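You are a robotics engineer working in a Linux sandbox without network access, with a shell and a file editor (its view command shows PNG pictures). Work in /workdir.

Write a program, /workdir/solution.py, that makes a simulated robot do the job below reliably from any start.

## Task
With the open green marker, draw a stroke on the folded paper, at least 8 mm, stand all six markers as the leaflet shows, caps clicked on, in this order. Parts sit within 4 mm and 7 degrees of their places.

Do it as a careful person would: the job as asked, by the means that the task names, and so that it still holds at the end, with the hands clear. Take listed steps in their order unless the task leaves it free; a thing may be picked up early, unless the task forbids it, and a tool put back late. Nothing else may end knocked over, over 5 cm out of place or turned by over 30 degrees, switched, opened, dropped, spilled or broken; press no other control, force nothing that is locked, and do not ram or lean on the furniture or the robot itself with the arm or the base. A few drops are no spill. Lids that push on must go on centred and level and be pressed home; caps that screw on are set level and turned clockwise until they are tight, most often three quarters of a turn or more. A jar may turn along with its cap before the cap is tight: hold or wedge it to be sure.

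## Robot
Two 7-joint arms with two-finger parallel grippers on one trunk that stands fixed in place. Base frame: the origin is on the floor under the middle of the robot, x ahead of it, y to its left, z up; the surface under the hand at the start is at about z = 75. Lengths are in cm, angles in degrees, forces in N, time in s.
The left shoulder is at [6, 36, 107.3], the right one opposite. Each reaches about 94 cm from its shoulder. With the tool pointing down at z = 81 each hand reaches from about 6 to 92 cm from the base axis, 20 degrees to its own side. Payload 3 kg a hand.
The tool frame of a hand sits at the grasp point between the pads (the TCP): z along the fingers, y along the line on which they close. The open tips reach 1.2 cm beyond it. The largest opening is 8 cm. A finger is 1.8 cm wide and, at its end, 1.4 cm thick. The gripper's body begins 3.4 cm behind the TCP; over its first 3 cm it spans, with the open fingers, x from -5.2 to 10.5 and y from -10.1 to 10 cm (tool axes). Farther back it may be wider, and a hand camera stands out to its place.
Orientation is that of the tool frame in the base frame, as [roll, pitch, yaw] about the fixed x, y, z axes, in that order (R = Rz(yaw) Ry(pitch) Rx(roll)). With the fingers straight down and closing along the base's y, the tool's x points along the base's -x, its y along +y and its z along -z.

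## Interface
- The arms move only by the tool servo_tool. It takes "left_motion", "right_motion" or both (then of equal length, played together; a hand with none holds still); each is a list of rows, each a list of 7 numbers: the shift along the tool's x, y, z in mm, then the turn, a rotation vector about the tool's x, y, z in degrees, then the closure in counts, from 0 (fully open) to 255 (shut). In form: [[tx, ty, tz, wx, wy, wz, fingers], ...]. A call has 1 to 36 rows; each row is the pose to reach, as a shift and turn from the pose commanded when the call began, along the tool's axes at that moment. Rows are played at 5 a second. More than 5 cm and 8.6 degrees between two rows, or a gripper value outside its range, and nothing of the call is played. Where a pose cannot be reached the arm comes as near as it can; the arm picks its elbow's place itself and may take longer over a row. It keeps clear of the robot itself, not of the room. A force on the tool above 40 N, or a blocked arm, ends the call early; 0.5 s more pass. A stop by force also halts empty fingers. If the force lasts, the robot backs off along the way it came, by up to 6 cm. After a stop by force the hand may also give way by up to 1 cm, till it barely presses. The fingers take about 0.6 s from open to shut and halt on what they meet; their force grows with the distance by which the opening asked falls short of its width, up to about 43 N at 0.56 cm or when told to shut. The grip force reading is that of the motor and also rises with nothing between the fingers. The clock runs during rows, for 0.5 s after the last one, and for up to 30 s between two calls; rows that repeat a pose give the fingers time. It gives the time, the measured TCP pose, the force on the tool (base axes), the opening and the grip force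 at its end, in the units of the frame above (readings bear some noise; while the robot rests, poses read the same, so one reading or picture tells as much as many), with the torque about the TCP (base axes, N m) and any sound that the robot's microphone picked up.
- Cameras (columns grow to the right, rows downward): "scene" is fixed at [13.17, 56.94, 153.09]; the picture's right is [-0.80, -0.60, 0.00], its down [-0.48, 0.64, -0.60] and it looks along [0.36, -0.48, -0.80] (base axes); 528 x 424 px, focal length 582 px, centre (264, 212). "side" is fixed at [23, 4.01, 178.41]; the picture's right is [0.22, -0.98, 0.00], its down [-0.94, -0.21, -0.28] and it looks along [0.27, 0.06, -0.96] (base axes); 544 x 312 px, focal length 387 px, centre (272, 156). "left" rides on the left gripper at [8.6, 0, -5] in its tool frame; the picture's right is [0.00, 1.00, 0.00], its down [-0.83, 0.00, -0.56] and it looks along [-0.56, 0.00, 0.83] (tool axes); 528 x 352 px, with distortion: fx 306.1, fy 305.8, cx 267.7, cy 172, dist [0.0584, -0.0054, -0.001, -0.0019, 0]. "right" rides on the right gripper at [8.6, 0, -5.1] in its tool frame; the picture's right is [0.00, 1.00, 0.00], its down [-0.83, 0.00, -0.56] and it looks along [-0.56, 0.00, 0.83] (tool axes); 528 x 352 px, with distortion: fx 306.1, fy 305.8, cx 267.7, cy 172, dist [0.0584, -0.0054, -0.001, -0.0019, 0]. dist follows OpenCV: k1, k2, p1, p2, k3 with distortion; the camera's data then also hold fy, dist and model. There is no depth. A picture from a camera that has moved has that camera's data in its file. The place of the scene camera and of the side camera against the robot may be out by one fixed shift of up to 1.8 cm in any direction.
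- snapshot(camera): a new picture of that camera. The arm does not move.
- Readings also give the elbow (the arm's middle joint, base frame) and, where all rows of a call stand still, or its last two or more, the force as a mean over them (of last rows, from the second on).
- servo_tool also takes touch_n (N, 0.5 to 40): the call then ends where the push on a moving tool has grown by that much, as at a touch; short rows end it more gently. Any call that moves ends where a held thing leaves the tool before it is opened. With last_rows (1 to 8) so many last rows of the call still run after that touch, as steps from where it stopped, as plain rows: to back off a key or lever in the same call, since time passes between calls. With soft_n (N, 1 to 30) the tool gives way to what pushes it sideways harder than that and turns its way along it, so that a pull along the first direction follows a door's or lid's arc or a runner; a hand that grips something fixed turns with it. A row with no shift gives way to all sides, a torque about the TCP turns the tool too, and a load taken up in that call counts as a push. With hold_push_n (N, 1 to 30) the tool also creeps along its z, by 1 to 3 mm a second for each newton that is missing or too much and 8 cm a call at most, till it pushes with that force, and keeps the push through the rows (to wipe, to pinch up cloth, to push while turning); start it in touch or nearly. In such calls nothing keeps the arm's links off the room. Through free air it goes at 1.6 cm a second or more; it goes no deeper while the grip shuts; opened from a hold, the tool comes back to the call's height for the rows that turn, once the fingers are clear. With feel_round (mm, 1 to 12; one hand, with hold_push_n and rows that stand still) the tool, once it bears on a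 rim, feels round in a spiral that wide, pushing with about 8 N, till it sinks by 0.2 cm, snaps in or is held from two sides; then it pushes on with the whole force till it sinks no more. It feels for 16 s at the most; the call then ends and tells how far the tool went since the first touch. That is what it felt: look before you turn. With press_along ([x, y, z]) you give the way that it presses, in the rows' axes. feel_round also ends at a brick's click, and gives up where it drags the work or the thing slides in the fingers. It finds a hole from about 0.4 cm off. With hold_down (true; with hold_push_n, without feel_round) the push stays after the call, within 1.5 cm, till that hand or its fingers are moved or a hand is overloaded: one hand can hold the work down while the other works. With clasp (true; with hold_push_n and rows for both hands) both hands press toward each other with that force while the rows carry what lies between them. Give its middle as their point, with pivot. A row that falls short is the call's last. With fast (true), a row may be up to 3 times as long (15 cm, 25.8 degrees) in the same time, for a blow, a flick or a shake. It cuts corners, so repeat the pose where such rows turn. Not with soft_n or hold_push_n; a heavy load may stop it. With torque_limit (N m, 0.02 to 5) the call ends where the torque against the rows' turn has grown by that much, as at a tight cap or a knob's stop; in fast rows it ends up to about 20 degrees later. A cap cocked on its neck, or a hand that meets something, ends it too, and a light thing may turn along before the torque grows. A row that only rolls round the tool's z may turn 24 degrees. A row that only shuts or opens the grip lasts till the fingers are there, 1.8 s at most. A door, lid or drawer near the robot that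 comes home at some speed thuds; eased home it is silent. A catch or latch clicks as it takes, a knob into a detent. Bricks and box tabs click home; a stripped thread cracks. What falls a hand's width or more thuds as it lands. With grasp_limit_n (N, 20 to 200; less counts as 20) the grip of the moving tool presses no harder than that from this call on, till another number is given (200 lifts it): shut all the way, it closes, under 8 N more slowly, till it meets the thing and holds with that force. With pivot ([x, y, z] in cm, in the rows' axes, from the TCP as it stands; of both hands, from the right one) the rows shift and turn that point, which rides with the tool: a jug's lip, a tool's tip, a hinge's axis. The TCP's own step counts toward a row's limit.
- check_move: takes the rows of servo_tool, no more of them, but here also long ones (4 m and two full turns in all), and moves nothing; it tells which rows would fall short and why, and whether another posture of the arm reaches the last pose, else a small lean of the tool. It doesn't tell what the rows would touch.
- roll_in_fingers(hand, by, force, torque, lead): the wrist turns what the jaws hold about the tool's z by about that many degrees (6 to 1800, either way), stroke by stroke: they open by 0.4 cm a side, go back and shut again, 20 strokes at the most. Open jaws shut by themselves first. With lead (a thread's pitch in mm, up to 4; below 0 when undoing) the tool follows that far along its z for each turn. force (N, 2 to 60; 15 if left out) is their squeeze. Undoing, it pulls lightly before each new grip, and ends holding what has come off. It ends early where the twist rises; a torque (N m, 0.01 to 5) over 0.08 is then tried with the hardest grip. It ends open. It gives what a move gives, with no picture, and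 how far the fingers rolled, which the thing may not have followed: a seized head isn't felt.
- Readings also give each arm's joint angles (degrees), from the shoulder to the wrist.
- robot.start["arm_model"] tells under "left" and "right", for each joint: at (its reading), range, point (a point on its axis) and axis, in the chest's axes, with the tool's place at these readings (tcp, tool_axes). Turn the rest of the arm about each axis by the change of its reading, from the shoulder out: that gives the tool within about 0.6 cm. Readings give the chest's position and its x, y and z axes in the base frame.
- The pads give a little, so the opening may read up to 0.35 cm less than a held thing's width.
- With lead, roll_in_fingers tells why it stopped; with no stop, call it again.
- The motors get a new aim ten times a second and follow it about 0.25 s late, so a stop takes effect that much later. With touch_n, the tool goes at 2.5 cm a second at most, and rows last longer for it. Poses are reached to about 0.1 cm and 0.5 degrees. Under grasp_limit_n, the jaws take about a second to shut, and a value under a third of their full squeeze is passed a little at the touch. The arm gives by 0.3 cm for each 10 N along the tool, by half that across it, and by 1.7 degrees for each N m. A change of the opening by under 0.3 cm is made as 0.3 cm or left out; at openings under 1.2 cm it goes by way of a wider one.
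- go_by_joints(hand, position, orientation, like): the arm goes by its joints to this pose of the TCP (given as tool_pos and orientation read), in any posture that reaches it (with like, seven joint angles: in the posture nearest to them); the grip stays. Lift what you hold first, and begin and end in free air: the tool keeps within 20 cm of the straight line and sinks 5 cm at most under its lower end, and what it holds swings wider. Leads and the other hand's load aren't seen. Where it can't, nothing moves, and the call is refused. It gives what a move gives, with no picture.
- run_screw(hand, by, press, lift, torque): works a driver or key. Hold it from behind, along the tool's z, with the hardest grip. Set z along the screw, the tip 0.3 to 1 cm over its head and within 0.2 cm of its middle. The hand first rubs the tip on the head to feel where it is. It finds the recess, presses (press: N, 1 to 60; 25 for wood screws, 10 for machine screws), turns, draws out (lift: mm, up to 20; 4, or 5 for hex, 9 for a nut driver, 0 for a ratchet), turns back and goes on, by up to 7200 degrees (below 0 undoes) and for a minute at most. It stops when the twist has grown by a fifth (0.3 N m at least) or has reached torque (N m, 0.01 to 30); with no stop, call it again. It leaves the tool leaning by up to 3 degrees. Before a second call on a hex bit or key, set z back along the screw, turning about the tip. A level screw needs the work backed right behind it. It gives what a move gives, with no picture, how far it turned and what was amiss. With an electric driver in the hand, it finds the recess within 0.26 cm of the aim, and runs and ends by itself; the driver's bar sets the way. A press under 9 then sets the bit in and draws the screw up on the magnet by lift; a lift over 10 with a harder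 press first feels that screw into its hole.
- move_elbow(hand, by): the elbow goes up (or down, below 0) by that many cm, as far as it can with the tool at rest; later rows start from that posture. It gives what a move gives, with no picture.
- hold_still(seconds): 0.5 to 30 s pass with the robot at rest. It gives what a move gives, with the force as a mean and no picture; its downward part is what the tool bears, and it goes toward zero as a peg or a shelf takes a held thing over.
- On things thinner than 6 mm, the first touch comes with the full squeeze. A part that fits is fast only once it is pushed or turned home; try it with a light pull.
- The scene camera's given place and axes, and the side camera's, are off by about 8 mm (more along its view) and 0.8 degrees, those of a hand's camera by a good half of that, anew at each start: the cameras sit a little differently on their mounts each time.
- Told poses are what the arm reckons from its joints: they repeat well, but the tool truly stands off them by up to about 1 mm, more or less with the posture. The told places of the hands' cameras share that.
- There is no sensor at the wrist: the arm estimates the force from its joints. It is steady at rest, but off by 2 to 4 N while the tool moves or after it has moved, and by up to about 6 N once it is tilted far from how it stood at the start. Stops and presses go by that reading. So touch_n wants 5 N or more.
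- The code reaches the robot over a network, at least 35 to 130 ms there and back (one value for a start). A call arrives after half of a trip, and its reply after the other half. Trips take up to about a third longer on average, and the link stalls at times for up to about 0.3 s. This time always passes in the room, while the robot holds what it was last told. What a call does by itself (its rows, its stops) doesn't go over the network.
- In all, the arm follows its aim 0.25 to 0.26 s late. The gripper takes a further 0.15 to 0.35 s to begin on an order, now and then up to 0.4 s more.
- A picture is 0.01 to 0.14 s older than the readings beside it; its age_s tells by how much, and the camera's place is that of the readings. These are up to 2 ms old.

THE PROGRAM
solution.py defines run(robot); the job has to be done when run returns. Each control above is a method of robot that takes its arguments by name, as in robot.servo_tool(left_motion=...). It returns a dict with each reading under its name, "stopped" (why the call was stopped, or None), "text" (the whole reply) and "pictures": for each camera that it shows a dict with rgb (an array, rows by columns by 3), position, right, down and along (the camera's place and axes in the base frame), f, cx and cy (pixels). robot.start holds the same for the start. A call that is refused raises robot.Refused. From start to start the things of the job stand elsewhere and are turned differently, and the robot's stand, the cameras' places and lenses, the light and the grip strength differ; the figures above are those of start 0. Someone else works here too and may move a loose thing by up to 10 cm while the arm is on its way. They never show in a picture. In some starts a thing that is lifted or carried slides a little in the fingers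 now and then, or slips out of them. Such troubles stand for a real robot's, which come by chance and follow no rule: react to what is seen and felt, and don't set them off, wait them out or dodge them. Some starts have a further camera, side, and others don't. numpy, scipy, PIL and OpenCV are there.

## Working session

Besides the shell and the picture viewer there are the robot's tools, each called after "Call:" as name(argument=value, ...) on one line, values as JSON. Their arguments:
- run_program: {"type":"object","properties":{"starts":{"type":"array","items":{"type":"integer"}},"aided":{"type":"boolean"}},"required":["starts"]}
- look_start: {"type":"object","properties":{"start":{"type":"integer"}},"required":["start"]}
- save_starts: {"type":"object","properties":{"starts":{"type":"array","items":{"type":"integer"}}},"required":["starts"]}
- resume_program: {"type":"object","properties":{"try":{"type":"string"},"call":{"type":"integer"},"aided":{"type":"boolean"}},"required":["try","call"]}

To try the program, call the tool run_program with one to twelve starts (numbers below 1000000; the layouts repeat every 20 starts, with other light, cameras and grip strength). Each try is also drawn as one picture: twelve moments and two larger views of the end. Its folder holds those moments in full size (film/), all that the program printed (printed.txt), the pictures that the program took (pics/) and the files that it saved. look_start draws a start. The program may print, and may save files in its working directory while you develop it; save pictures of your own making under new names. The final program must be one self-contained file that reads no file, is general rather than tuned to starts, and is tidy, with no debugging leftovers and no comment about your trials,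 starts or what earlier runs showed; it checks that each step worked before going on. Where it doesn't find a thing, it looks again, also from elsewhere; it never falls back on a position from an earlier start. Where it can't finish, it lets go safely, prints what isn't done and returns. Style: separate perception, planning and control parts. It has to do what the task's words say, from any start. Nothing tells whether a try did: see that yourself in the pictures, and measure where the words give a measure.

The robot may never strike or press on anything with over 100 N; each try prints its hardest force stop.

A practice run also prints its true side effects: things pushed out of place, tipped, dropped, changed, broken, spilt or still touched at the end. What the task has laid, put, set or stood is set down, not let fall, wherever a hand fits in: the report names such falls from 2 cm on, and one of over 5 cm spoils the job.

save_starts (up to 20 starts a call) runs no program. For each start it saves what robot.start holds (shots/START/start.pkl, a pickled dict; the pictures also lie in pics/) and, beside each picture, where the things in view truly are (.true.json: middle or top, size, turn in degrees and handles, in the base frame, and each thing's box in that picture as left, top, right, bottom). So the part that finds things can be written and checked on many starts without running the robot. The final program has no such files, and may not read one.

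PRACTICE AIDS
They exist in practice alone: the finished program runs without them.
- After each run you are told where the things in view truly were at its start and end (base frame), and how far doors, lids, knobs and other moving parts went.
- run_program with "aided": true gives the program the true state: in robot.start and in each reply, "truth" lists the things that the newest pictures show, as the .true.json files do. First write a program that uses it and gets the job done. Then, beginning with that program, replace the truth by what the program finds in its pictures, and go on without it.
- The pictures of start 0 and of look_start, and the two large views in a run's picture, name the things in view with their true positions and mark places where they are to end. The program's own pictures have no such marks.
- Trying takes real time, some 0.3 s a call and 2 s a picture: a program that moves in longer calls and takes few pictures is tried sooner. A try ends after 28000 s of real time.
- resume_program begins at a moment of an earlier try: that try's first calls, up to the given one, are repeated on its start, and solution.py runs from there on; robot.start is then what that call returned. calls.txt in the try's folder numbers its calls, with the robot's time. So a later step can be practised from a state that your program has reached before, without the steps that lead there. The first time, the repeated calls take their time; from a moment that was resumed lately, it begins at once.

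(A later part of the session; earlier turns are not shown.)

View /tmp/side0.png

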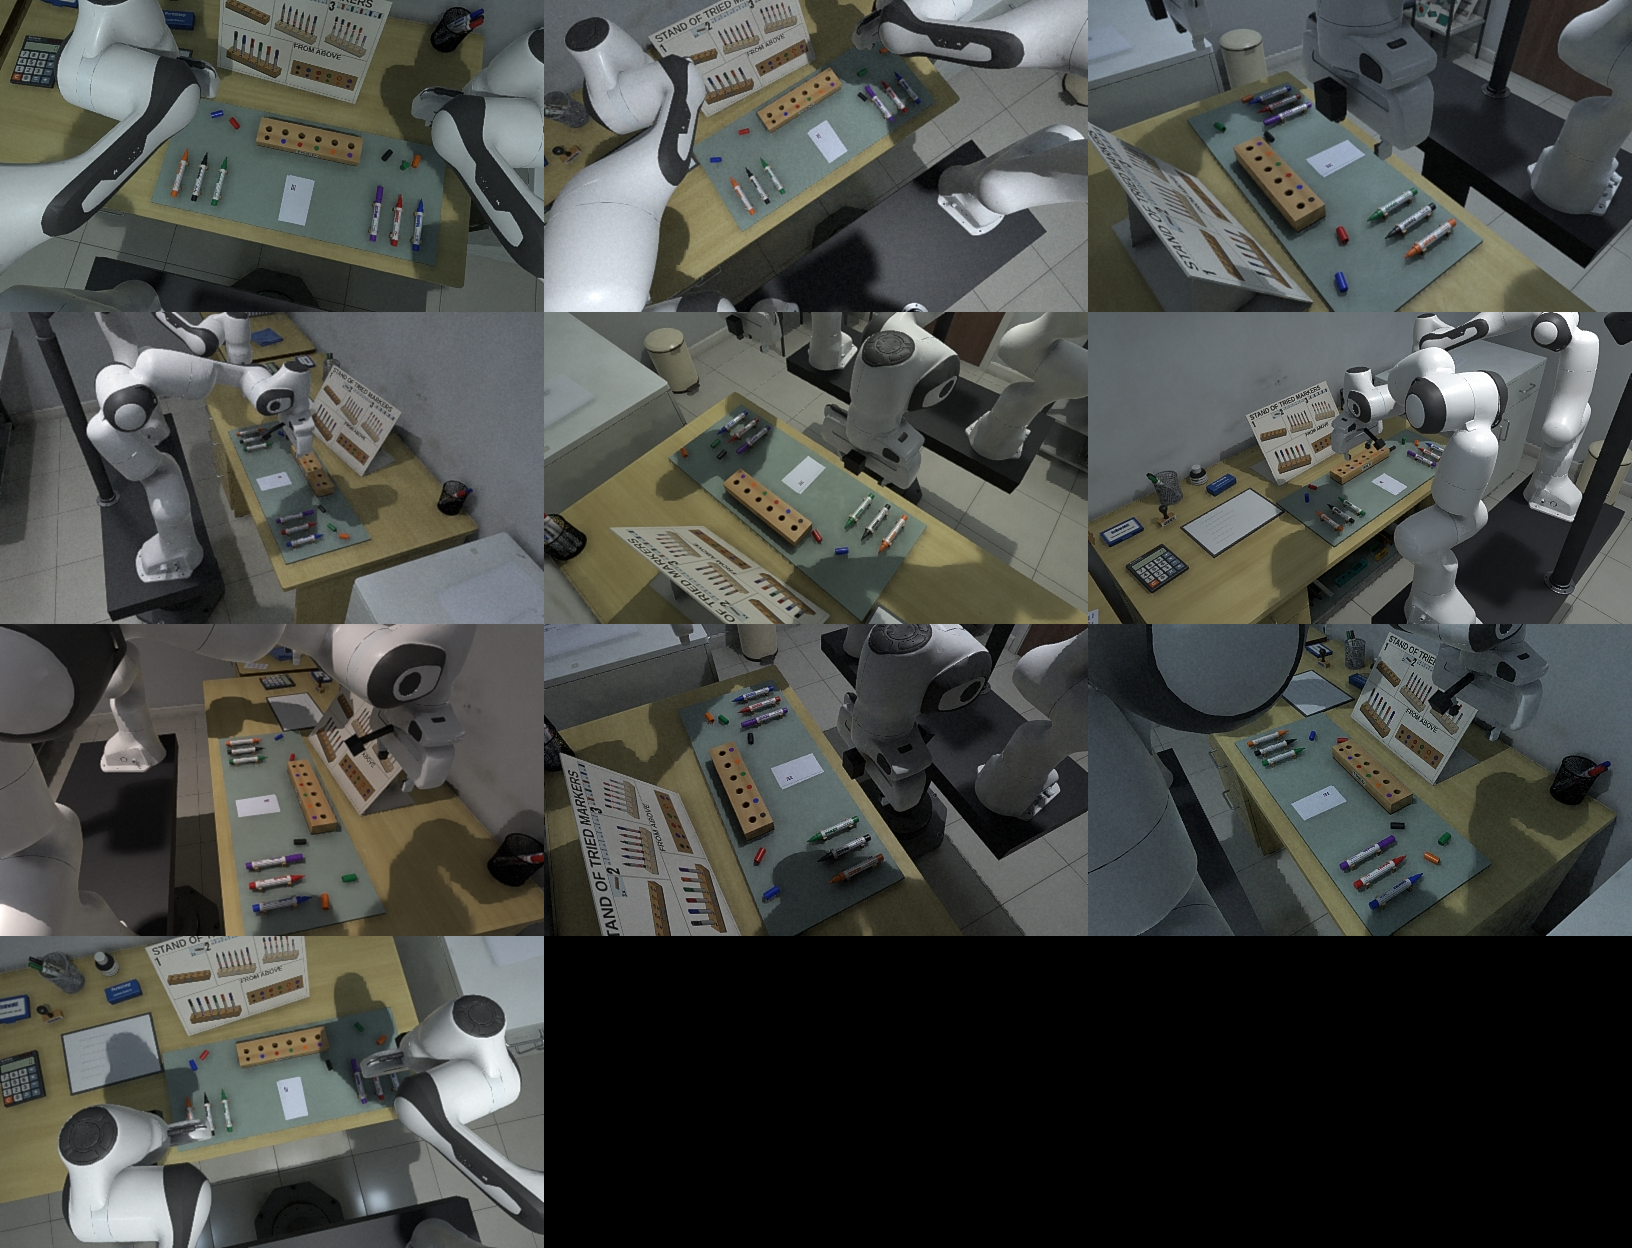

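```bash
cd /workdir; cat > tt.py <<'E'
import json,glob,pickle
import numpy as np
for s in range(20):
    T={}
    for f in glob.glob(f'shots/{s}/pics/*.true.json'):
        for t in json.load(open(f))['things']: T[t['name']]=t
    d=pickle.load(open(f'shots/{s}/start.pkl','rb'))
    c=np.array(T['marker stand']['centre'])
    L=T.get('marker stand leaflet')
    print(s,c,T['marker stand']['yaw'],'leaf',L and ((np.array(L['centre'])-c).round(1)[:2].tolist(),L['yaw']), 'mk',[round(float(T[n]['centre'][1]-c[1]),1) for n in sorted(T) if n.endswith('marker') and n.split()[0] in('open','capped')])
    print('     ',' '.join(f"{n.split()[1]}({T[n]['centre'][0]-c[0]:.1f},{T[n]['centre'][1]-c[1]:.1f},{T[n]['centre'][2]:.1f},{T[n]['yaw']:.0f}{' UP' if T[n]['tilt']<45 else ' DOWN' if T[n]['tilt']>135 else ''})" for n in sorted(T) if n.startswith('loose')))
E
python3 tt.py; python3 -c "
from PIL import Image
im=Image.open('shots/0/pics/000_left.png').rotate(180).crop((230,0,528,180)).resize((1490,900),Image.LANCZOS).save('/tmp/a.png')"
```

```text
0 [58.  1. 78.] -90.0 leaf None mk [-21.0, 26.5, -32.0, 21.0, 32.0, -26.5]
      black(1.3,-21.7,76.7,59) blue(2.9,26.9,76.7,30) green(-1.0,-26.5,77.6,-90 UP) orange(1.2,-29.6,76.7,79) red(1.3,21.3,76.7,-40)
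1 [58. -9. 78.] -90.0 leaf ([21.6, 6.9], -93.0) mk [-21.0, 26.5, -32.0, 21.0, 32.0, -26.5]
      black(-10.1,-18.1,76.7,-78) blue(-1.3,33.1,76.7,-30) green(-2.8,-23.1,76.7,-4) orange(-0.3,-34.5,76.7,-15) red(1.7,20.8,76.7,-18)
2 [58. -4. 78.] -90.0 leaf ([20.6, 8.0], -84.0) mk [-21.0, 26.5, -32.0, 21.0, 32.0, -26.5]
      black(-6.7,-16.1,76.7,-2) blue(3.1,28.4,76.7,-20) green(1.6,-27.9,76.7,13) orange(-10.2,-35.6,76.7,-84) red(-3.2,20.1,76.7,-14)
3 [ 63. -14.  78.] -90.0 leaf None mk [-21.0, 26.5, -32.0, 21.0, 32.0, -26.5]
      black(-4.2,-20.3,76.7,14) blue(-3.0,26.8,76.7,33) green(-4.4,-29.6,76.7,20) orange(-2.1,-34.5,76.7,62) red(2.9,21.5,76.7,87)
4 [73. -4. 78.] -90.0 leaf ([22.4, 11.5], -84.0) mk [-21.0, 26.5, -32.0, 21.0, 32.0, -26.5]
      black(-4.7,-24.9,76.7,-82) blue(-3.5,24.2,76.7,47) green(-6.4,-30.0,76.7,-83) orange(2.6,-35.0,76.7,-21) red(-2.6,16.4,76.7,-21)
5 [68.  1. 78.] -90.0 leaf None mk [-21.0, 26.5, -32.0, 21.0, 32.0, -26.5]
      black(-0.7,-19.2,76.7,1) blue(-1.0,29.5,77.6,-90 UP) green(-1.0,-26.5,77.6,-90 UP) orange(-5.7,-30.0,76.7,40) red(3.2,23.1,76.7,-72)
6 [58.  1. 78.] -90.0 leaf ([20.7, 12.3], -85.0) mk [-21.0, 26.5, -32.0, 21.0, 32.0, -26.5]
      black(-7.2,-16.0,76.7,82) blue(-2.1,33.3,76.7,-58) green(1.7,-28.7,76.7,-91) orange(-6.0,-33.3,76.7,-16) red(-0.2,19.8,76.7,-22)
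7 [68.  6. 78.] -90.0 leaf None mk [-21.0, 26.5, -32.0, 21.0, 32.0, -26.5]
      black(-8.7,-15.8,76.7,-17) blue(3.1,28.1,76.7,-81) green(-4.2,-26.4,76.7,20) orange(-0.6,-29.1,76.7,8) red(2.2,18.8,76.7,-48)
8 [58.  1. 78.] -90.0 leaf ([23.3, 9.6], -90.0) mk [-21.0, 26.5, -32.0, 21.0, 32.0, -26.5]
      black(-4.5,-18.1,76.7,53) blue(-3.5,26.2,76.7,-39) green(2.1,-27.5,76.7,-77) orange(-4.1,-29.8,76.7,20) red(3.2,18.8,76.7,56)
9 [73. -4. 78.] -90.0 leaf None mk [-21.0, 26.5, -32.0, 21.0, 32.0, -26.5]
      black(-8.3,-13.4,76.7,-83) blue(0.6,28.6,76.7,-74) green(2.0,-25.9,76.7,-61) orange(-3.7,-31.7,76.7,34) red(3.2,24.7,76.7,42)
10 [53.  1. 78.] -90.0 leaf ([21.8, 8.1], -88.0) mk [-21.0, 26.5, -32.0, 21.0, 32.0, -26.5]
      black(-4.4,-16.8,76.7,69) blue(1.1,27.9,76.7,-1) green(-5.8,-26.4,76.7,26) orange(-10.5,-36.3,76.7,-11) red(-0.7,20.8,76.7,23)
11 [73. -4. 78.] -90.0 leaf None mk [-21.0, 26.5, -32.0, 21.0, 32.0, -26.5]
      black(1.9,-16.7,76.7,79) blue(-0.7,31.5,76.7,-37) green(-6.2,-27.4,76.7,-43) orange(1.6,-33.6,76.7,-19) red(2.8,26.8,76.7,-44)
12 [63.  1. 78.] -90.0 leaf ([20.0, 10.1], -92.0) mk [-21.0, 26.5, -32.0, 21.0, 32.0, -26.5]
      black(-0.1,-16.3,76.7,23) blue(-2.1,33.0,76.7,-23) green(2.3,-29.9,76.7,-42) orange(-1.8,-34.7,76.7,-49) red(2.4,27.3,76.7,-5)
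13 [58. -4. 78.] -90.0 leaf None mk [-21.0, 26.5, -32.0, 21.0, 32.0, -26.5]
      black(0.1,-17.5,76.7,-69) blue(1.0,29.0,76.7,-82) green(2.0,-26.5,76.7,-42) orange(-4.1,-34.9,76.7,-1) red(-2.0,25.1,76.7,35)
14 [68.  1. 78.] -90.0 leaf None mk [-21.0, 26.5, -32.0, 21.0, 32.0, -26.5]
      black(-1.8,-19.4,76.7,-57) blue(-1.0,32.5,76.7,-42) green(1.3,-26.6,76.7,-44) orange(-6.3,-32.4,76.7,62) red(3.4,25.8,76.7,58)
15 [53. -4. 78.] -90.0 leaf ([24.0, 9.9], -81.0) mk [-21.0, 26.5, -32.0, 21.0, 32.0, -26.5]
      black(-3.8,-19.8,76.7,35) blue(-1.7,24.5,76.7,-45) green(-0.1,-24.3,76.7,21) orange(1.4,-33.0,76.7,-42) red(1.4,20.6,76.7,54)
16 [63. -9. 78.] -90.0 leaf ([24.2, 8.1], -100.0) mk [-21.0, 26.5, -32.0, 21.0, 32.0, -26.5]
      black(-8.6,-16.6,76.7,-62) blue(1.4,25.7,76.7,44) green(-2.3,-26.9,76.7,-52) orange(0.3,-35.4,76.7,58) red(-1.1,20.0,76.7,28)
17 [68. -9. 78.] -90.0 leaf ([20.8, 9.3], -86.0) mk [-21.0, 26.5, -32.0, 21.0, 32.0, -26.5]
      black(-8.1,-13.5,76.7,57) blue(-3.4,29.1,76.7,-23) green(1.5,-25.2,76.7,-59) orange(2.2,-31.7,76.7,11) red(3.1,18.0,76.7,-40)
18 [58. -4. 78.] -90.0 leaf ([23.8, 13.5], -107.0) mk [-21.0, 26.5, -32.0, 21.0, 32.0, -26.5]
      black(-6.5,-14.9,76.7,-72) blue(2.1,28.4,76.7,45) green(-2.9,-27.6,76.7,68) orange(-6.2,-33.2,76.7,-63) red(0.0,19.7,76.7,35)
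19 [68.  1. 78.] -90.0 leaf ([21.2, 13.8], -93.0) mk [-21.0, 26.5, -32.0, 21.0, 32.0, -26.5]
      black(-4.6,-23.0,76.7,38) blue(1.3,31.3,76.7,-71) green(1.6,-30.3,76.7,-3) orange(-10.3,-36.1,76.7,4) red(2.2,24.3,76.7,-74)
```

View /tmp/scene0.png

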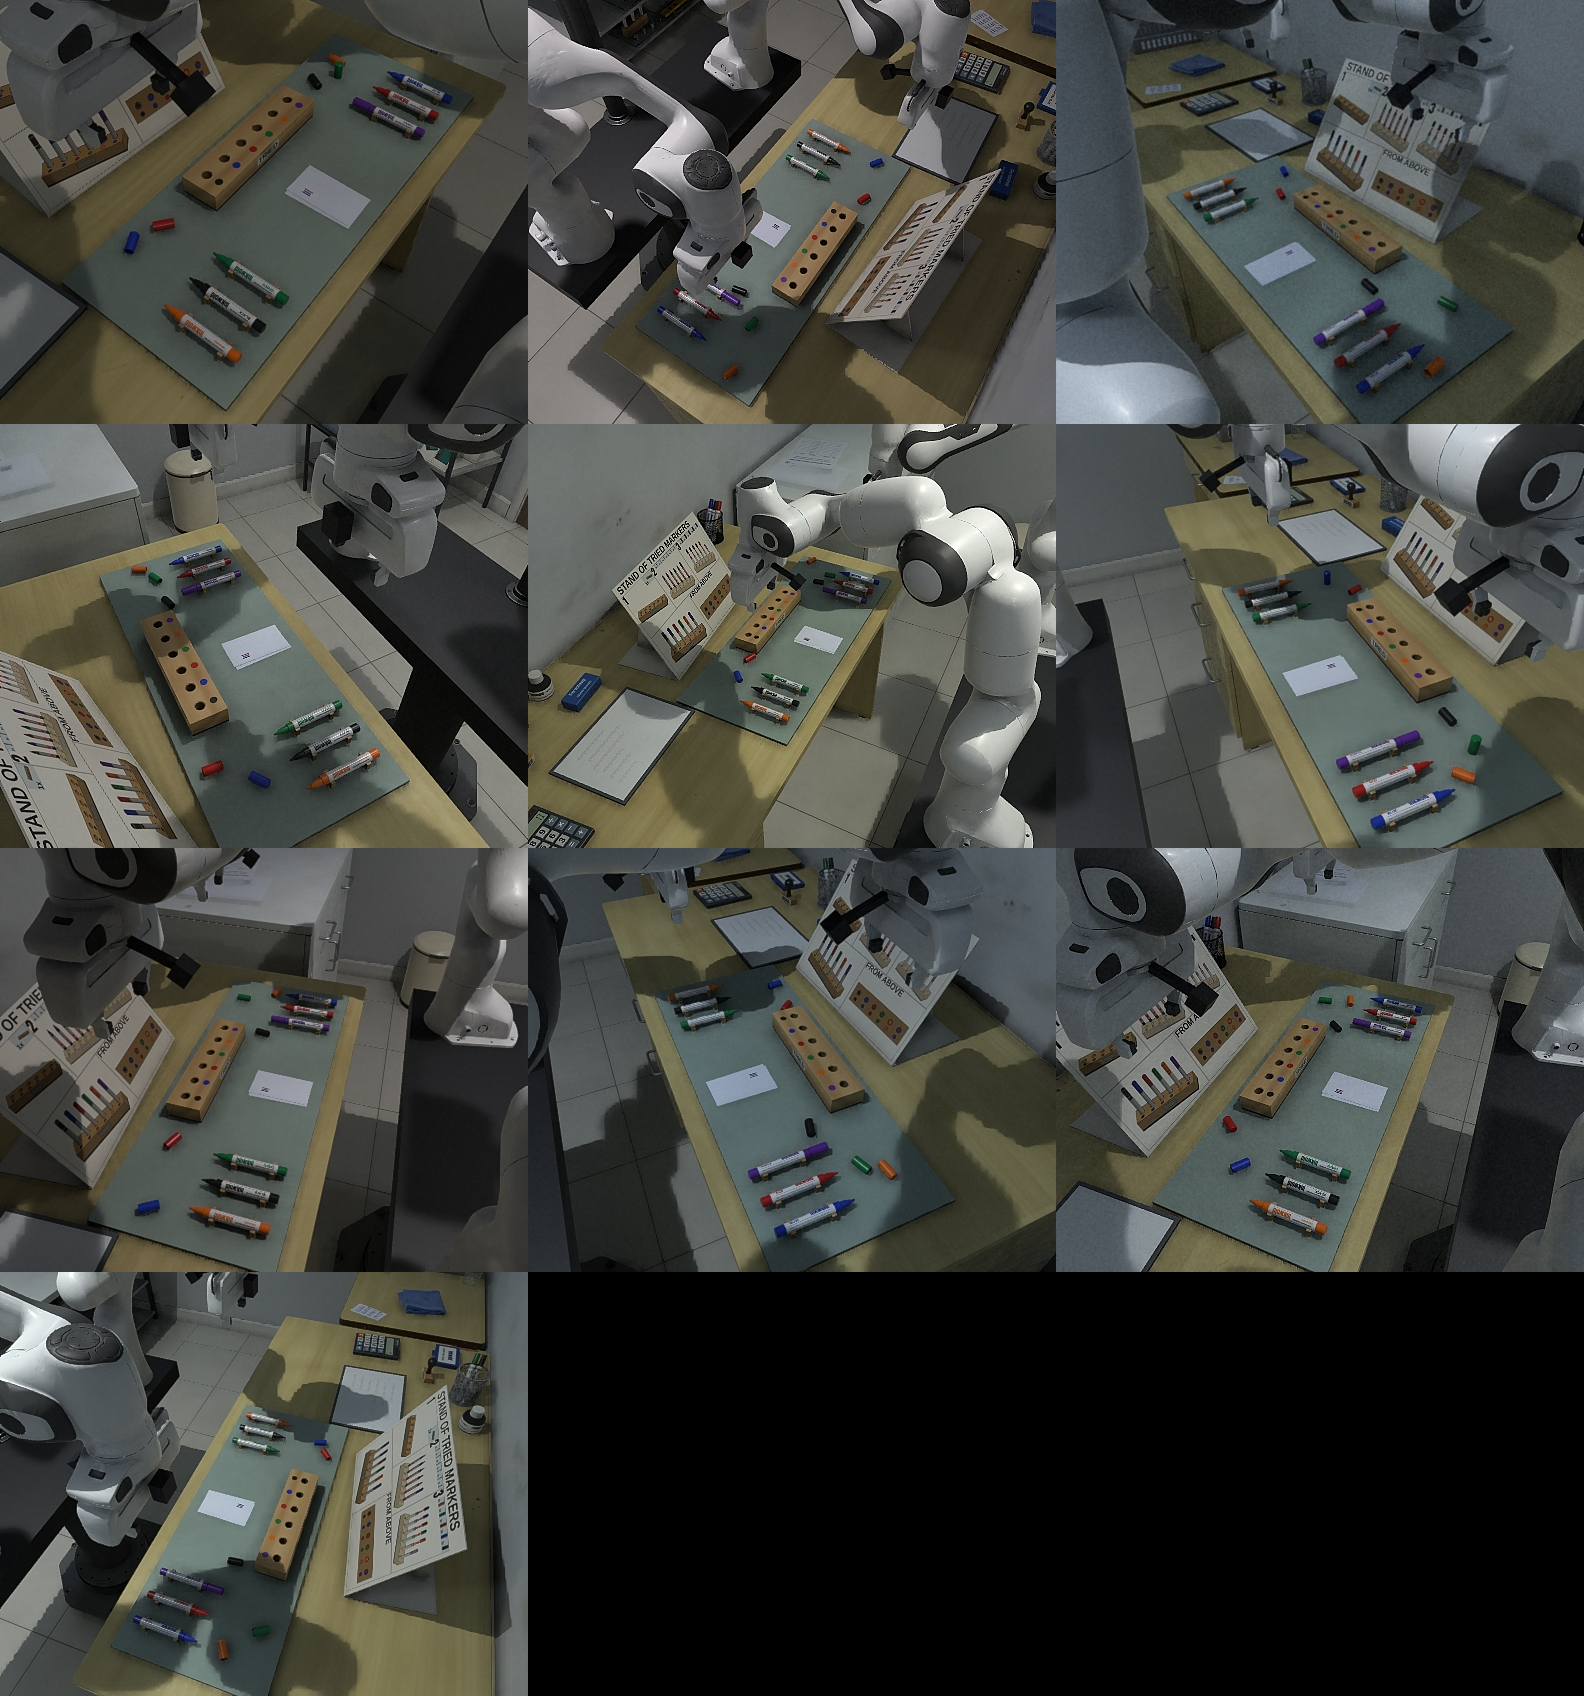

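```bash
mkdir -p /workdir/dev; cd /workdir; cat > dev/base.py <<'E'
import numpy as np, pickle, time, cv2
from scipy.spatial.transform import Rotation as Rot
def ori(yaw=0,tilt=0,roll=0):
    # tilt>0: fingers point away from the camera side (forward at yaw 0)
    return Rot.from_euler('z',yaw,degrees=True).as_matrix()@Rot.from_euler('y',-tilt,degrees=True).as_matrix()@np.diag([-1.,1,-1])@Rot.from_euler('z',roll,degrees=True).as_matrix()
class B:
    def __init__(s,robot):
        s.r=robot; s.last=robot.start; s.g={h:(0 if robot.start[h+'_gripper_width']>7.5 else 255) for h in('left','right')}; s.n=0; s.log=[]
    def pose(s,h):
        return np.array(s.last[h+'_tool_pos']),Rot.from_euler('xyz',s.last[h+'_orientation'],degrees=True).as_matrix()
    def rows(s,h,p,R,step=4,astep=7,n=None):
        p0,R0=s.pose(h)
        if R is None:R=R0
        d=R0.T@(np.array(p,float)-p0); w=Rot.from_matrix(R0.T@R).as_rotvec(degrees=True)
        n=n or int(max(1,np.ceil(np.linalg.norm(d)/step),np.ceil(np.linalg.norm(w)/astep)))
        return [[*(d*10*k/n),*(w*k/n),s.g[h]] for k in range(1,n+1)]
    def move(s,h,p,R=None,step=4,n=None,**kw):
        t=time.time()
        rows=[[float(x) for x in r] for r in s.rows(h,p,R,step,n=n)]
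        s.last=s.r.servo_tool(**{h+'_motion':rows},**kw)
        s.show(h,'move %s'%np.round(p,2),t)
        return s.last
    def show(s,h,w,t=None):
        L=s.last
        print(h,w,'->',L[h+'_tool_pos'],L[h+'_orientation'],'F',L[h+'_wrist_force'],'w',L[h+'_gripper_width'],L[h+'_grip_force'],'q',L[h+'_joint angles'],'t',L['t'],L['stopped'],list(L.get('pictures',{})),{k:v for k,v in L.items() if 'sound' in k})
    def grip(s,h,w,n=4,**kw):
        s.g[h]=float(np.clip(255*(1-w/8),0,255))
        s.last=s.r.servo_tool(**{h+'_motion':[[0,0,0,0,0,0,s.g[h]]]*n},**kw); s.show(h,'grip %s'%w)
    def snap(s,c,name=''):
        r=s.r.snapshot(camera=c)
        p=dict(r['pictures'][c]); 
        d={'pic':p,'cam':c,'name':name,'read':{k:v for k,v in s.last.items() if k not in('pictures',)},'snap':{k:v for k,v in r.items() if k!='pictures'}}
        s.log.append(d); pickle.dump(s.log,open('log.pkl','wb'))
        return r
E
cat dev/base.py > solution.py; cat >> solution.py <<'E'
def run(robot):
    b=B(robot)
    print([a for a in dir(robot) if not a.startswith('_')])
    r=b.move('left',[52,10,100],ori(0,30)); print(r['text']); print({k:v for k,v in r.items() if k not in('pictures','text')})
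    r=b.snap('left','leaflet'); print({k:v for k,v in r.items() if k not in('pictures',)})
    b.move('left',[62,4,103],ori(0,30)); b.snap('left','leaflet2')
    b.move('left',[60,16,94],ori(0,30)); b.snap('left','leaflet3')
    b.move('left',[60,1,92],ori(0,-25)); b.snap('left','stand')
    b.move('left',[57,8,84],ori(0,-25)); b.snap('left','stand close')
    b.move('left',[44,1,84],ori(0,-20)); b.snap('left','paper')
    b.move('left',[44,27,84],ori(0,-20)); b.snap('left','markers')
    b.move('left',[56,25,82],ori(0,0)); b.snap('left','caps')
    b.move('left',[42,20,81],ori(70,0)); b.snap('left','markers side')
    b.move('left',[45,12,100],ori(0,0)); 
    b.move('right',[57,-25,83],ori(0,-10)); b.snap('right','caps')
    b.move('right',[45,-20,100],ori(0,0))
    print(robot.check_move(right_motion=b.rows('right',[45,-12,106],ori(90,50),n=1)))
    print(robot.check_move(right_motion=b.rows('right',[95,-12,86],ori(90,50),n=3)))
    b.move('right',[45,-14,105],ori(90,56)); b.snap('right','gripper')
    b.move('left',[45,12,100],ori(-90,0)); b.snap('right','gripper2')
    b.grip('left',1.6); b.snap('right','gripper3'); b.snap('left','closed')
    b.grip('left',0); b.snap('left','closed')
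E
```

```text
(no output)
```

Call:
run_program(starts=[0], aided=true)

```text
start 0: the program ran to its end; ended at 34 s after 33 calls; force stops 0; side effects: none; picture: runs/002_start0/film.png
truly, at the start (base frame, cm): open green marker middle [42.4, 22.0, 77.5], turned -90.0 degrees; folded paper middle [42.0, 1.1, 76.0], its own corners [[35.7, 4.7, 75.9], [35.7, -2.4, 76.1], [48.1, -2.7, 76.1], [48.1, 5.0, 75.9]], 40% lying open; open black marker middle [42.4, 27.5, 77.5], turned -90.0 degrees; open blue marker middle [42.4, -31.0, 77.5], turned -90.0 degrees; open red marker middle [42.4, -25.5, 77.5], turned -90.0 degrees; open orange marker middle [42.4, 33.0, 77.5], turned -90.0 degrees; capped purple marker middle [42.7, -20.0, 77.5], turned -90.0 degrees; loose black cap middle [59.3, -20.7, 76.7], turned 59.0 degrees; loose blue cap middle [60.9, 27.9, 76.7], turned 30.0 degrees; loose red cap middle [59.3, 22.3, 76.7], turned -40.0 degrees; loose green cap middle [57.0, -25.5, 77.6], turned -90.0 degrees; loose orange cap middle [59.2, -28.6, 76.7], turned 79.0 degrees; marker stand middle [58.0, 1.0, 78.0], turned -90.0 degrees; trying board middle [49.0, 1.0, 76.3], turned -90.0 degrees
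truly, at the end (base frame, cm): open green marker middle [42.4, 22.0, 77.5], turned -90.0 degrees; folded paper middle [42.0, 1.1, 76.0], its own corners [[35.7, 4.7, 75.9], [35.7, -2.4, 76.1], [48.1, -2.7, 76.1], [48.1, 5.0, 75.9]], 40% lying open; open black marker middle [42.4, 27.5, 77.5], turned -90.0 degrees; open blue marker middle [42.4, -31.0, 77.5], turned -90.0 degrees; open red marker middle [42.4, -25.5, 77.5], turned -90.0 degrees; open orange marker middle [42.4, 33.0, 77.5], turned -90.0 degrees; capped purple marker middle [42.7, -20.0, 77.5], turned -90.0 degrees; loose black cap middle [59.3, -20.7, 76.7], turned 59.0 degrees; loose blue cap middle [60.9, 27.9, 76.7], turned 30.0 degrees; loose red cap middle [59.3, 22.3, 76.7], turned -40.0 degrees; loose green cap middle [57.0, -25.5, 77.6], turned -90.0 degrees; loose orange cap middle [59.2, -28.6, 76.7], turned 79.0 degrees; trying board middle [49.0, 1.0, 76.3], turned -90.0 degrees; marker stand middle [58.0, 1.0, 78.0], turned -90.0 degrees; marker stand leaflet middle [84.1, 10.4, 88.3], turned -94.0 degrees
.1, 5.0, 75.9]], 'lies_open': 0.4}, {'name': 'open black marker', 'centre': [42.4, 27.5, 77.5], 'size': [1.6, 1.6, 13.8], 'yaw': -90.0, 'tilt': 90, 'foot_top_z': [76.7, 78.3]}, {'name': 'open blue marker', 'centre': [42.4, -31.0, 77.5], 'size': [1.6, 1.6, 13.8], 'yaw': -90.0, 'tilt': 90, 'foot_top_z': [76.7, 78.3]}, {'name': 'open red marker', 'centre': [42.4, -25.5, 77.5], 'size': [1.6, 1.6, 13.8], 'yaw': -90.0, 'tilt': 90, 'foot_top_z': [76.7, 78.3]}, {'name': 'open orange marker', 'centre': [42.4, 33.0, 77.5], 'size': [1.6, 1.6, 13.8], 'yaw': -90.0, 'tilt': 90, 'foot_top_z': [76.7, 78.3]}, {'name': 'capped purple marker', 'centre': [42.7, -20.0, 77.5], 'size': [1.7, 1.7, 14.5], 'yaw':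 -90.0, 'tilt': 90, 'foot_top_z': [76.7, 78.3]}, {'name': 'loose black cap', 'centre': [59.3, -20.7, 76.7], 'size': [1.7, 1.7, 3.4], 'yaw': 59.0, 'tilt': 90, 'foot_top_z': [75.7, 77.7]}, {'name': 'loose blue cap', 'centre': [60.9, 27.9, 76.7], 'size': [1.7, 1.7, 3.4], 'yaw': 30.0, 'tilt': 90, 'foot_top_z': [75.7, 77.7]}, {'name': 'loose red cap', 'centre': [59.3, 22.3, 76.7], 'size': [1.7, 1.7, 3.4], 'yaw': -40.0, 'tilt': 90, 'foot_top_z': [75.7, 77.7]}, {'name': 'loose green cap', 'centre': [57.0, -25.5, 77.6], 'size': [1.7, 1.7, 3.4], 'yaw': -90.0, 'tilt': 0, 'foot_top_z': [75.9, 79.3]}, {'name': 'loose orange cap', 'centre': [59.2, -28.6, 76.7], 'size': [1.7, 1.7, 3.4], 'yaw': 79.0, 'tilt': 90, 'foot_top_z': [75.8, 77.7]}, {'name': 'trying board', 'centre': [49.0, 1.0, 76.3], 'size': [76.0, 32.0, 2.6], 'yaw': -90.0, 'tilt': 0, 'foot_top_z': [75.0, 77.6]}, {'name': 'marker stand', 'centre': [58.0, 1.0, 78.0], 'size': [28.0, 7.0, 4.2], 'yaw': -90.0, 'tilt': 0, 'foot_top_z': [75.9, 80.1]}, {'name': 'marker stand leaflet', 'centre': [84.1, 10.4, 88.3], 'size': [42.0, 19.3, 26.5], 'yaw': -94.0, 'tilt': 0, 'foot_top_z': [75.0, 101.5]}], 'pictures': {}}
right move [ 45 -14 105] -> [45.06, -14.0, 105.04] [179.9, 56.4, -90.3] F [-2.4, -1.9, 1.9] w 8.0 0.0 q [60.3, -25.4, -43.8, 151.1, 57.2, 44.1, -114.9] t 27.2 None [] {}
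left move [ 45  12 100] -> [44.97, 11.92, 99.97] [179.8, -0.1, 89.6] F [-0.8, 0.5, 0.3] w 8.0 0.0 q [7.6, -10.8, 24.0, 141.2, 5.6, 48.7, -62.8] t 30.5 None [] {}
left grip 1.6 -> [44.98, 11.94, 99.96] [179.8, -0.1, 89.8] F [-1.0, 0.4, 0.4] w 1.64 0.0 q [7.6, -10.8, 24.0, 141.2, 5.6, 48.7, -62.7] t 32.5 None [] {}
left grip 0 -> [44.98, 11.95, 99.96] [179.8, -0.1, 89.8] F [-1.1, 0.5, 0.3] w 0.0 31.2 q [7.6, -10.8, 24.0, 141.2, 5.6, 48.7, -62.7] t 34.3 None [] {}
```

```bash
cd /workdir; ls runs/002_start0 runs/002_start0/pics; cut -c1-600 runs/002_start0/printed.txt; cat > dev/mont.py <<'E'
import sys,glob
from PIL import Image,ImageDraw
def mont(files,out,cols=3,sc=1,rot=False):
    ims=[Image.open(f).convert('RGB') for f in files]
    w=int(max(i.size[0] for i in ims)*sc);h=int(max(i.size[1] for i in ims)*sc)
    M=Image.new('RGB',(w*cols,h*((len(ims)+cols-1)//cols)))
    for i,im in enumerate(ims):
        if rot: im=im.rotate(180)
        im=im.resize((int(im.size[0]*sc),int(im.size[1]*sc)),Image.LANCZOS)
        ImageDraw.Draw(im).text((3,3),files[i].split('/')[-1],fill='yellow')
        M.paste(im,((i%cols)*w,(i//cols)*h))
    M.save(out)
if __name__=='__main__':
    mont(sys.argv[5:],sys.argv[1],int(sys.argv[2]),float(sys.argv[3]),int(sys.argv[4]))
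E
python3 dev/mont.py /tmp/a.png 2 1.8 1 $(ls runs/002_start0/pics/*.png | grep -v 000_ | head -4)
```

```text
runs/002_start0:
calls.txt
film
film.png
log.pkl
pics
printed.txt
solution.py

runs/002_start0/pics:
000_left.json
000_left.png
000_right.json
000_right.png
000_scene.json
000_scene.png
000_side.json
000_side.png
002_left.json
002_left.png
004_left.json
004_left.png
007_left.json
007_left.png
009_left.json
009_left.png
011_left.json
011_left.png
014_left.json
014_left.png
016_left.json
016_left.png
018_left.json
018_left.png
021_left.json
021_left.png
024_right.json
024_right.png
031_right.json
031_right.png
033_right.json
033_right.png
036_right.json
036_right.png
037_left.json
037_left.png
039_left.json
039_left.png
['Refused', 'start']
left move [ 52  10 100] -> [51.97, 9.97, 100.02] [-179.9, 30.0, -180.0] F [3.0, 0.5, -1.0] w 8.0 0.0 q [-4.8, -6.0, 33.6, 143.9, -37.3, 18.0, 62.7] t 2.0 None [] {}
t: 2.0
left_tool_pos: [51.97, 9.97, 100.02]
left_orientation: [-179.9, 30.0, -180.0]
left_wrist_force: [3.0, 0.5, -1.0]
left_wrist_torque: [-0.08, 0.26, 0.03]
left_gripper_width: 8.0
left_grip_force: 0.0
left_joint angles: [-4.8, -6.0, 33.6, 143.9, -37.3, 18.0, 62.7]
left_elbow: [9.89, 31.69, 139.38]
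right_tool_pos: [57.37, -25.64, 107.42]
right_orientation: [180.0, -0.1, -180.0]
right_wrist_force: [0.1, -0.2, 0.2]
right_wrist_torque: [0.09, -0.05, 0.1]
right_gripper_width: 8.0
right_grip_force: 0.2
right_joint angles: [6.2, -4.1, 5.2, 122.8, 0.4, 61.3, 11.1]
right_elbow: [11.82, -34.59, 139.4]
left joints allow a turn about the tool's z of: [270.0, -130.0]
chest position: [0.01, -0.01, 107.32]
chest axes: [[1.0, -0.0001, -0.0001], [0.0001, 1.0, 0.0], [0.0001, 0.0, 1.0]]
{'stopped': None, 't': 2.0, 'left_tool_pos': [51.97, 9.97, 100.02], 'left_orientation': [-179.9, 30.0, -180.0], 'left_wrist_force': [3.0, 0.5, -1.0], 'left_wrist_torque': [-0.08, 0.26, 0.03], 'left_gripper_width': 8.0, 'left_grip_force': 0.0, 'left_joint angles': [-4.8, -6.0, 33.6, 143.9, -37.3, 18.0, 62.7], 'left_elbow': [9.89, 31.69, 139.38], 'right_tool_pos': [57.37, -25.64, 107.42], 'right_orientation': [180.0, -0.1, -180.0], 'right_wrist_force': [0.1, -0.2, 0.2], 'right_wrist_torque': [0.09, -0.05, 0.1], 'right_gripper_width': 8.0, 'right_grip_force': 0.2, 'right_joint angles': [6.2, -4.1
{'stopped': None, 'text': 'taken', 'taken': '', 'truth': [{'name': 'open green marker', 'centre': [42.4, 22.0, 77.5], 'size': [1.6, 1.6, 13.8], 'yaw': -90.0, 'tilt': 90, 'foot_top_z': [76.7, 78.3]}, {'name': 'folded paper', 'centre': [42.0, 1.1, 76.0], 'corners': [[48.1, -2.7, 76.1], [48.1, 5.0, 75.9], [35.7, 4.7, 75.9], [35.7, -2.4, 76.1]], 'top_z': 76.1, 'own_corners': [[35.7, 4.7, 75.9], [35.7, -2.4, 76.1], [48.1, -2.7, 76.1], [48.1, 5.0, 75.9]], 'lies_open': 0.4}, {'name': 'open black marker', 'centre': [42.4, 27.5, 77.5], 'size': [1.6, 1.6, 13.8], 'yaw': -90.0, 'tilt': 90, 'foot_top_z': [
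left move [ 62   4 103] -> [62.08, 4.08, 102.99] [179.7, 30.0, 179.8] F [0.5, 0.6, -2.8] w 8.0 0.0 q [-2.0, 12.3, 33.9, 118.9, -44.1, 31.5, 64.0] t 3.7 None [] {}
left move [60 16 94] -> [59.96, 15.96, 93.98] [-179.8, 29.9, 180.0] F [0.8, -0.1, -2.0] w 8.0 0.2 q [-6.8, 11.2, 23.2, 133.9, -61.3, 13.1, 72.3] t 5.2 None [] {}
left move [60  1 92] -> [60.06, 0.95, 91.96] [179.9, -25.0, -179.9] F [-1.7, 1.4, -0.5] w 8.0 0.0 q [0.7, 46.8, 39.7, 80.9, -13.6, 82.1, 40.3] t 7.5 None [] {}
left move [57  8 84] -> [56.96, 8.0, 84.02] [180.0, -24.8, -179.8] F [-0.9, 1.2, 0.1] w 8.0 0.1 q [-8.0, 43.8, 39.1, 99.8, -15.7, 67.9, 36.9] t 9.0 None [] {}
left move [44  1 84] -> [43.99, 1.09, 83.98] [-179.9, -19.9, 179.9] F [-1.7, -0.1, 0.2] w 8.0 0.0 q [-5.8, 32.7, 45.5, 122.2, -13.7, 50.8, 48.1] t 10.4 None [] {}
left move [44 27 84] -> [44.01, 26.94, 84.06] [-179.6, -20.0, 179.7] F [-2.9, 1.9, -0.2] w 8.0 0.1 q [-34.8, 13.2, 45.1, 144.2, -7.2, 46.3, 16.8] t 12.5 None [] {}
left move [56 25 82] -> [56.0, 25.05, 81.91] [179.7, -0.7, -179.8] F [-2.8, 0.6, -0.3] w 8.0 0.0 q [-23.7, 25.3, 33.2, 132.9, -29.0, 29.5, 33.0] t 14.0 None [] {}
left move [42 20 81] -> [42.0, 20.04, 80.95] [-179.4, 0.2, -109.9] F [-1.5, 0.5, -0.6] w 8.0 0.0 q [-2.1, 10.9, 21.9, 156.3, -18.2, 13.6, 107.3] t 16.6 None [] {}
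left move [ 45  12 100] -> [45.05, 11.86, 99.96] [-179.9, -0.3, 179.7] F [0.1, 1.2, -1.5] w 8.0 0.0 q [-2.9, -11.6, 34.3, 140.8, 8.8, 49.4, 24.8] t 19.5 None [] {}
right move [ 57 -25  83] -> [56.99, -25.04, 82.96] [180.0, -9.9, -180.0] F [0.9, -1.1, -1.3] w 8.0 0.1 q [6.7, 22.8, 5.0, 125.7, 0.0, 41.2, 11.5] t 21.6 None [] {}
right move [ 45 -20 100] -> [45.02, -19.97, 100.05] [-179.8, 0.2, -179.9] F [0.3, -0.4, -1.0] w 8.0 0.0 q [12.2, -16.6, 10.3, 147.7, 3.6, 48.5, 19.6] t 23.5 None [] {}
{'stopped': None, 'text': 'every row is in reach', 'every row is in reach': '', 'truth': [{'name': 'open green marker', 'centre': [42.4, 22.0, 77.5], 'size': [1.6, 1.6, 13.8], 'yaw': -90.0, 'tilt': 90, 'foot_top_z': [76.7, 78.3]}, {'name': 'folded paper', 'centre': [42.0, 1.1, 76.0], 'corners': [[48.1, -2.7, 76.1], [48.1, 5.0, 75.9], [35.7, 4.7, 75.9], [35.7, -2.4, 76.1]], 'top_z': 76.1, 'own_corners': [[35.7, 4.7, 75.9], [35.7, -2.4, 76.1], [48.1, -2.7, 76.1], [48.1, 5.0, 75.9]], 'lies_open': 0.4}, {'name': 'open black marker', 'centre': [42.4, 27.5, 77.5], 'size': [1.6, 1.6, 13.8], 'yaw': -9
{'stopped': None, 'text': 'right hand would fall short: row 3 (row 3: the arm is stretched; short by 7.6 cm and 14.0 degrees; no clear posture reaches the last pose from here)', 'right hand would fall short': 'row 3 (row 3: the arm is stretched; short by 7.6 cm and 14.0 degrees; no clear posture reaches the last pose from here)', 'truth': [{'name': 'open green marker', 'centre': [42.4, 22.0, 77.5], 'size': [1.6, 1.6, 13.8], 'yaw': -90.0, 'tilt': 90, 'foot_top_z': [76.7, 78.3]}, {'name': 'folded paper', 'centre': [42.0, 1.1, 76.0], 'corners': [[48.1, -2.7, 76.1], [48.1, 5.0, 75.9], [35.7, 4.7, 
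right move [ 45 -14 105] -> [45.06, -14.0, 105.04] [179.9, 56.4, -90.3] F [-2.4, -1.9, 1.9] w 8.0 0.0 q [60.3, -25.4, -43.8, 151.1, 57.2, 44.1, -114.9] t 27.2 None [] {}
left move [ 45  12 100] -> [44.97, 11.92, 99.97] [179.8, -0.1, 89.6] F [-0.8, 0.5, 0.3] w 8.0 0.0 q [7.6, -10.8, 24.0, 141.2, 5.6, 48.7, -62.8] t 30.5 None [] {}
left grip 1.6 -> [44.98, 11.94, 99.96] [179.8, -0.1, 89.8] F [-1.0, 0.4, 0.4] w 1.64 0.0 q [7.6, -10.8, 24.0, 141.2, 5.6, 48.7, -62.7] t 32.5 None [] {}
left grip 0 -> [44.98, 11.95, 99.96] [179.8, -0.1, 89.8] F [-1.1, 0.5, 0.3] w 0.0 31.2 q [7.6, -10.8, 24.0, 141.2, 5.6, 48.7, -62.7] t 34.3 None [] {}
```

View /tmp/a.png

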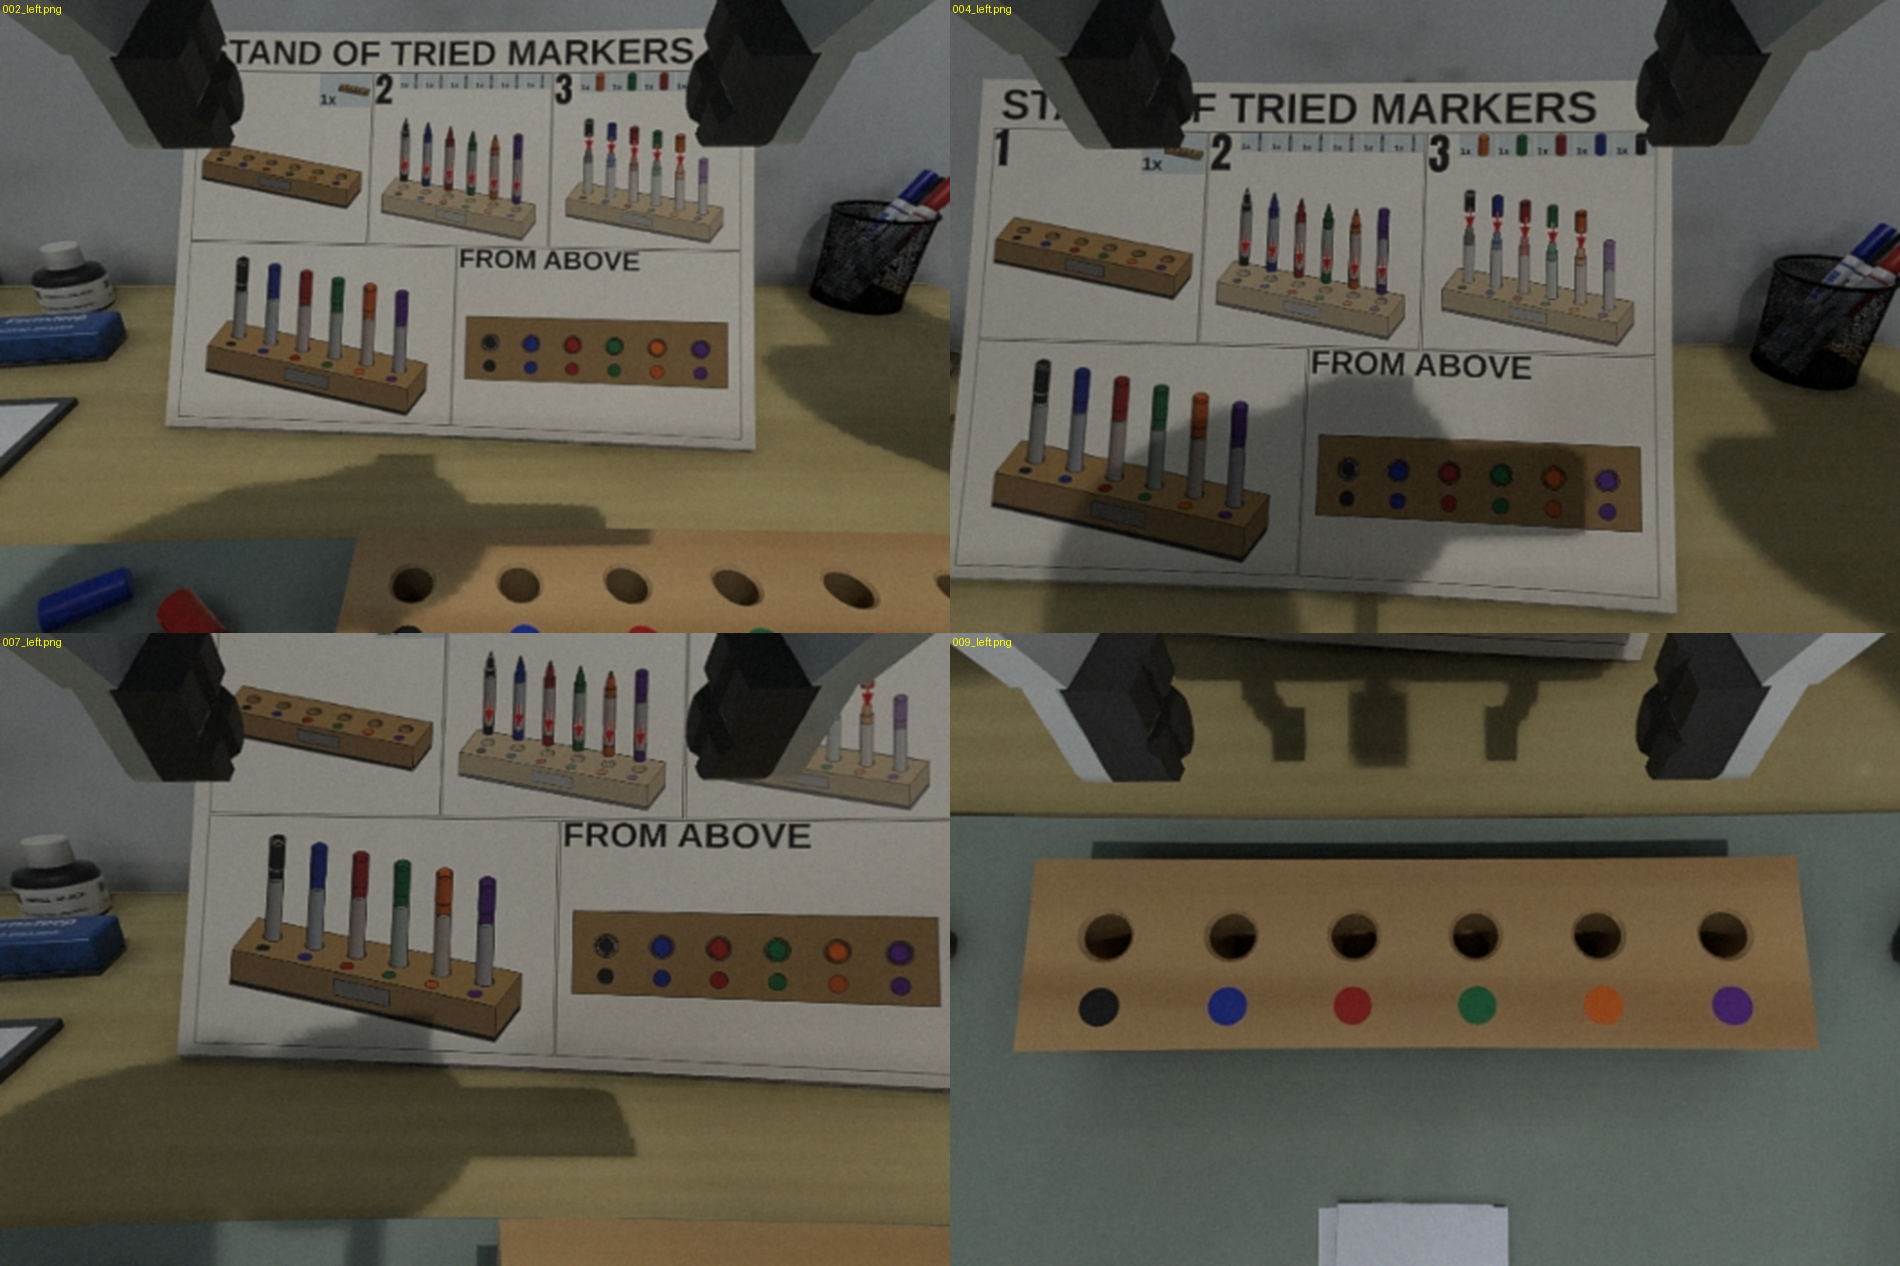

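```bash
cd /workdir; python3 dev/mont.py /tmp/a.png 2 1.5 1 $(ls runs/002_start0/pics/*.png | grep -v 000_ | tail -n +5 | head -6);  python3 dev/mont.py /tmp/b.png 2 1.5 1 $(ls runs/002_start0/pics/*.png | grep -v 000_ | tail -n 5)
```

```text
(no output)
```

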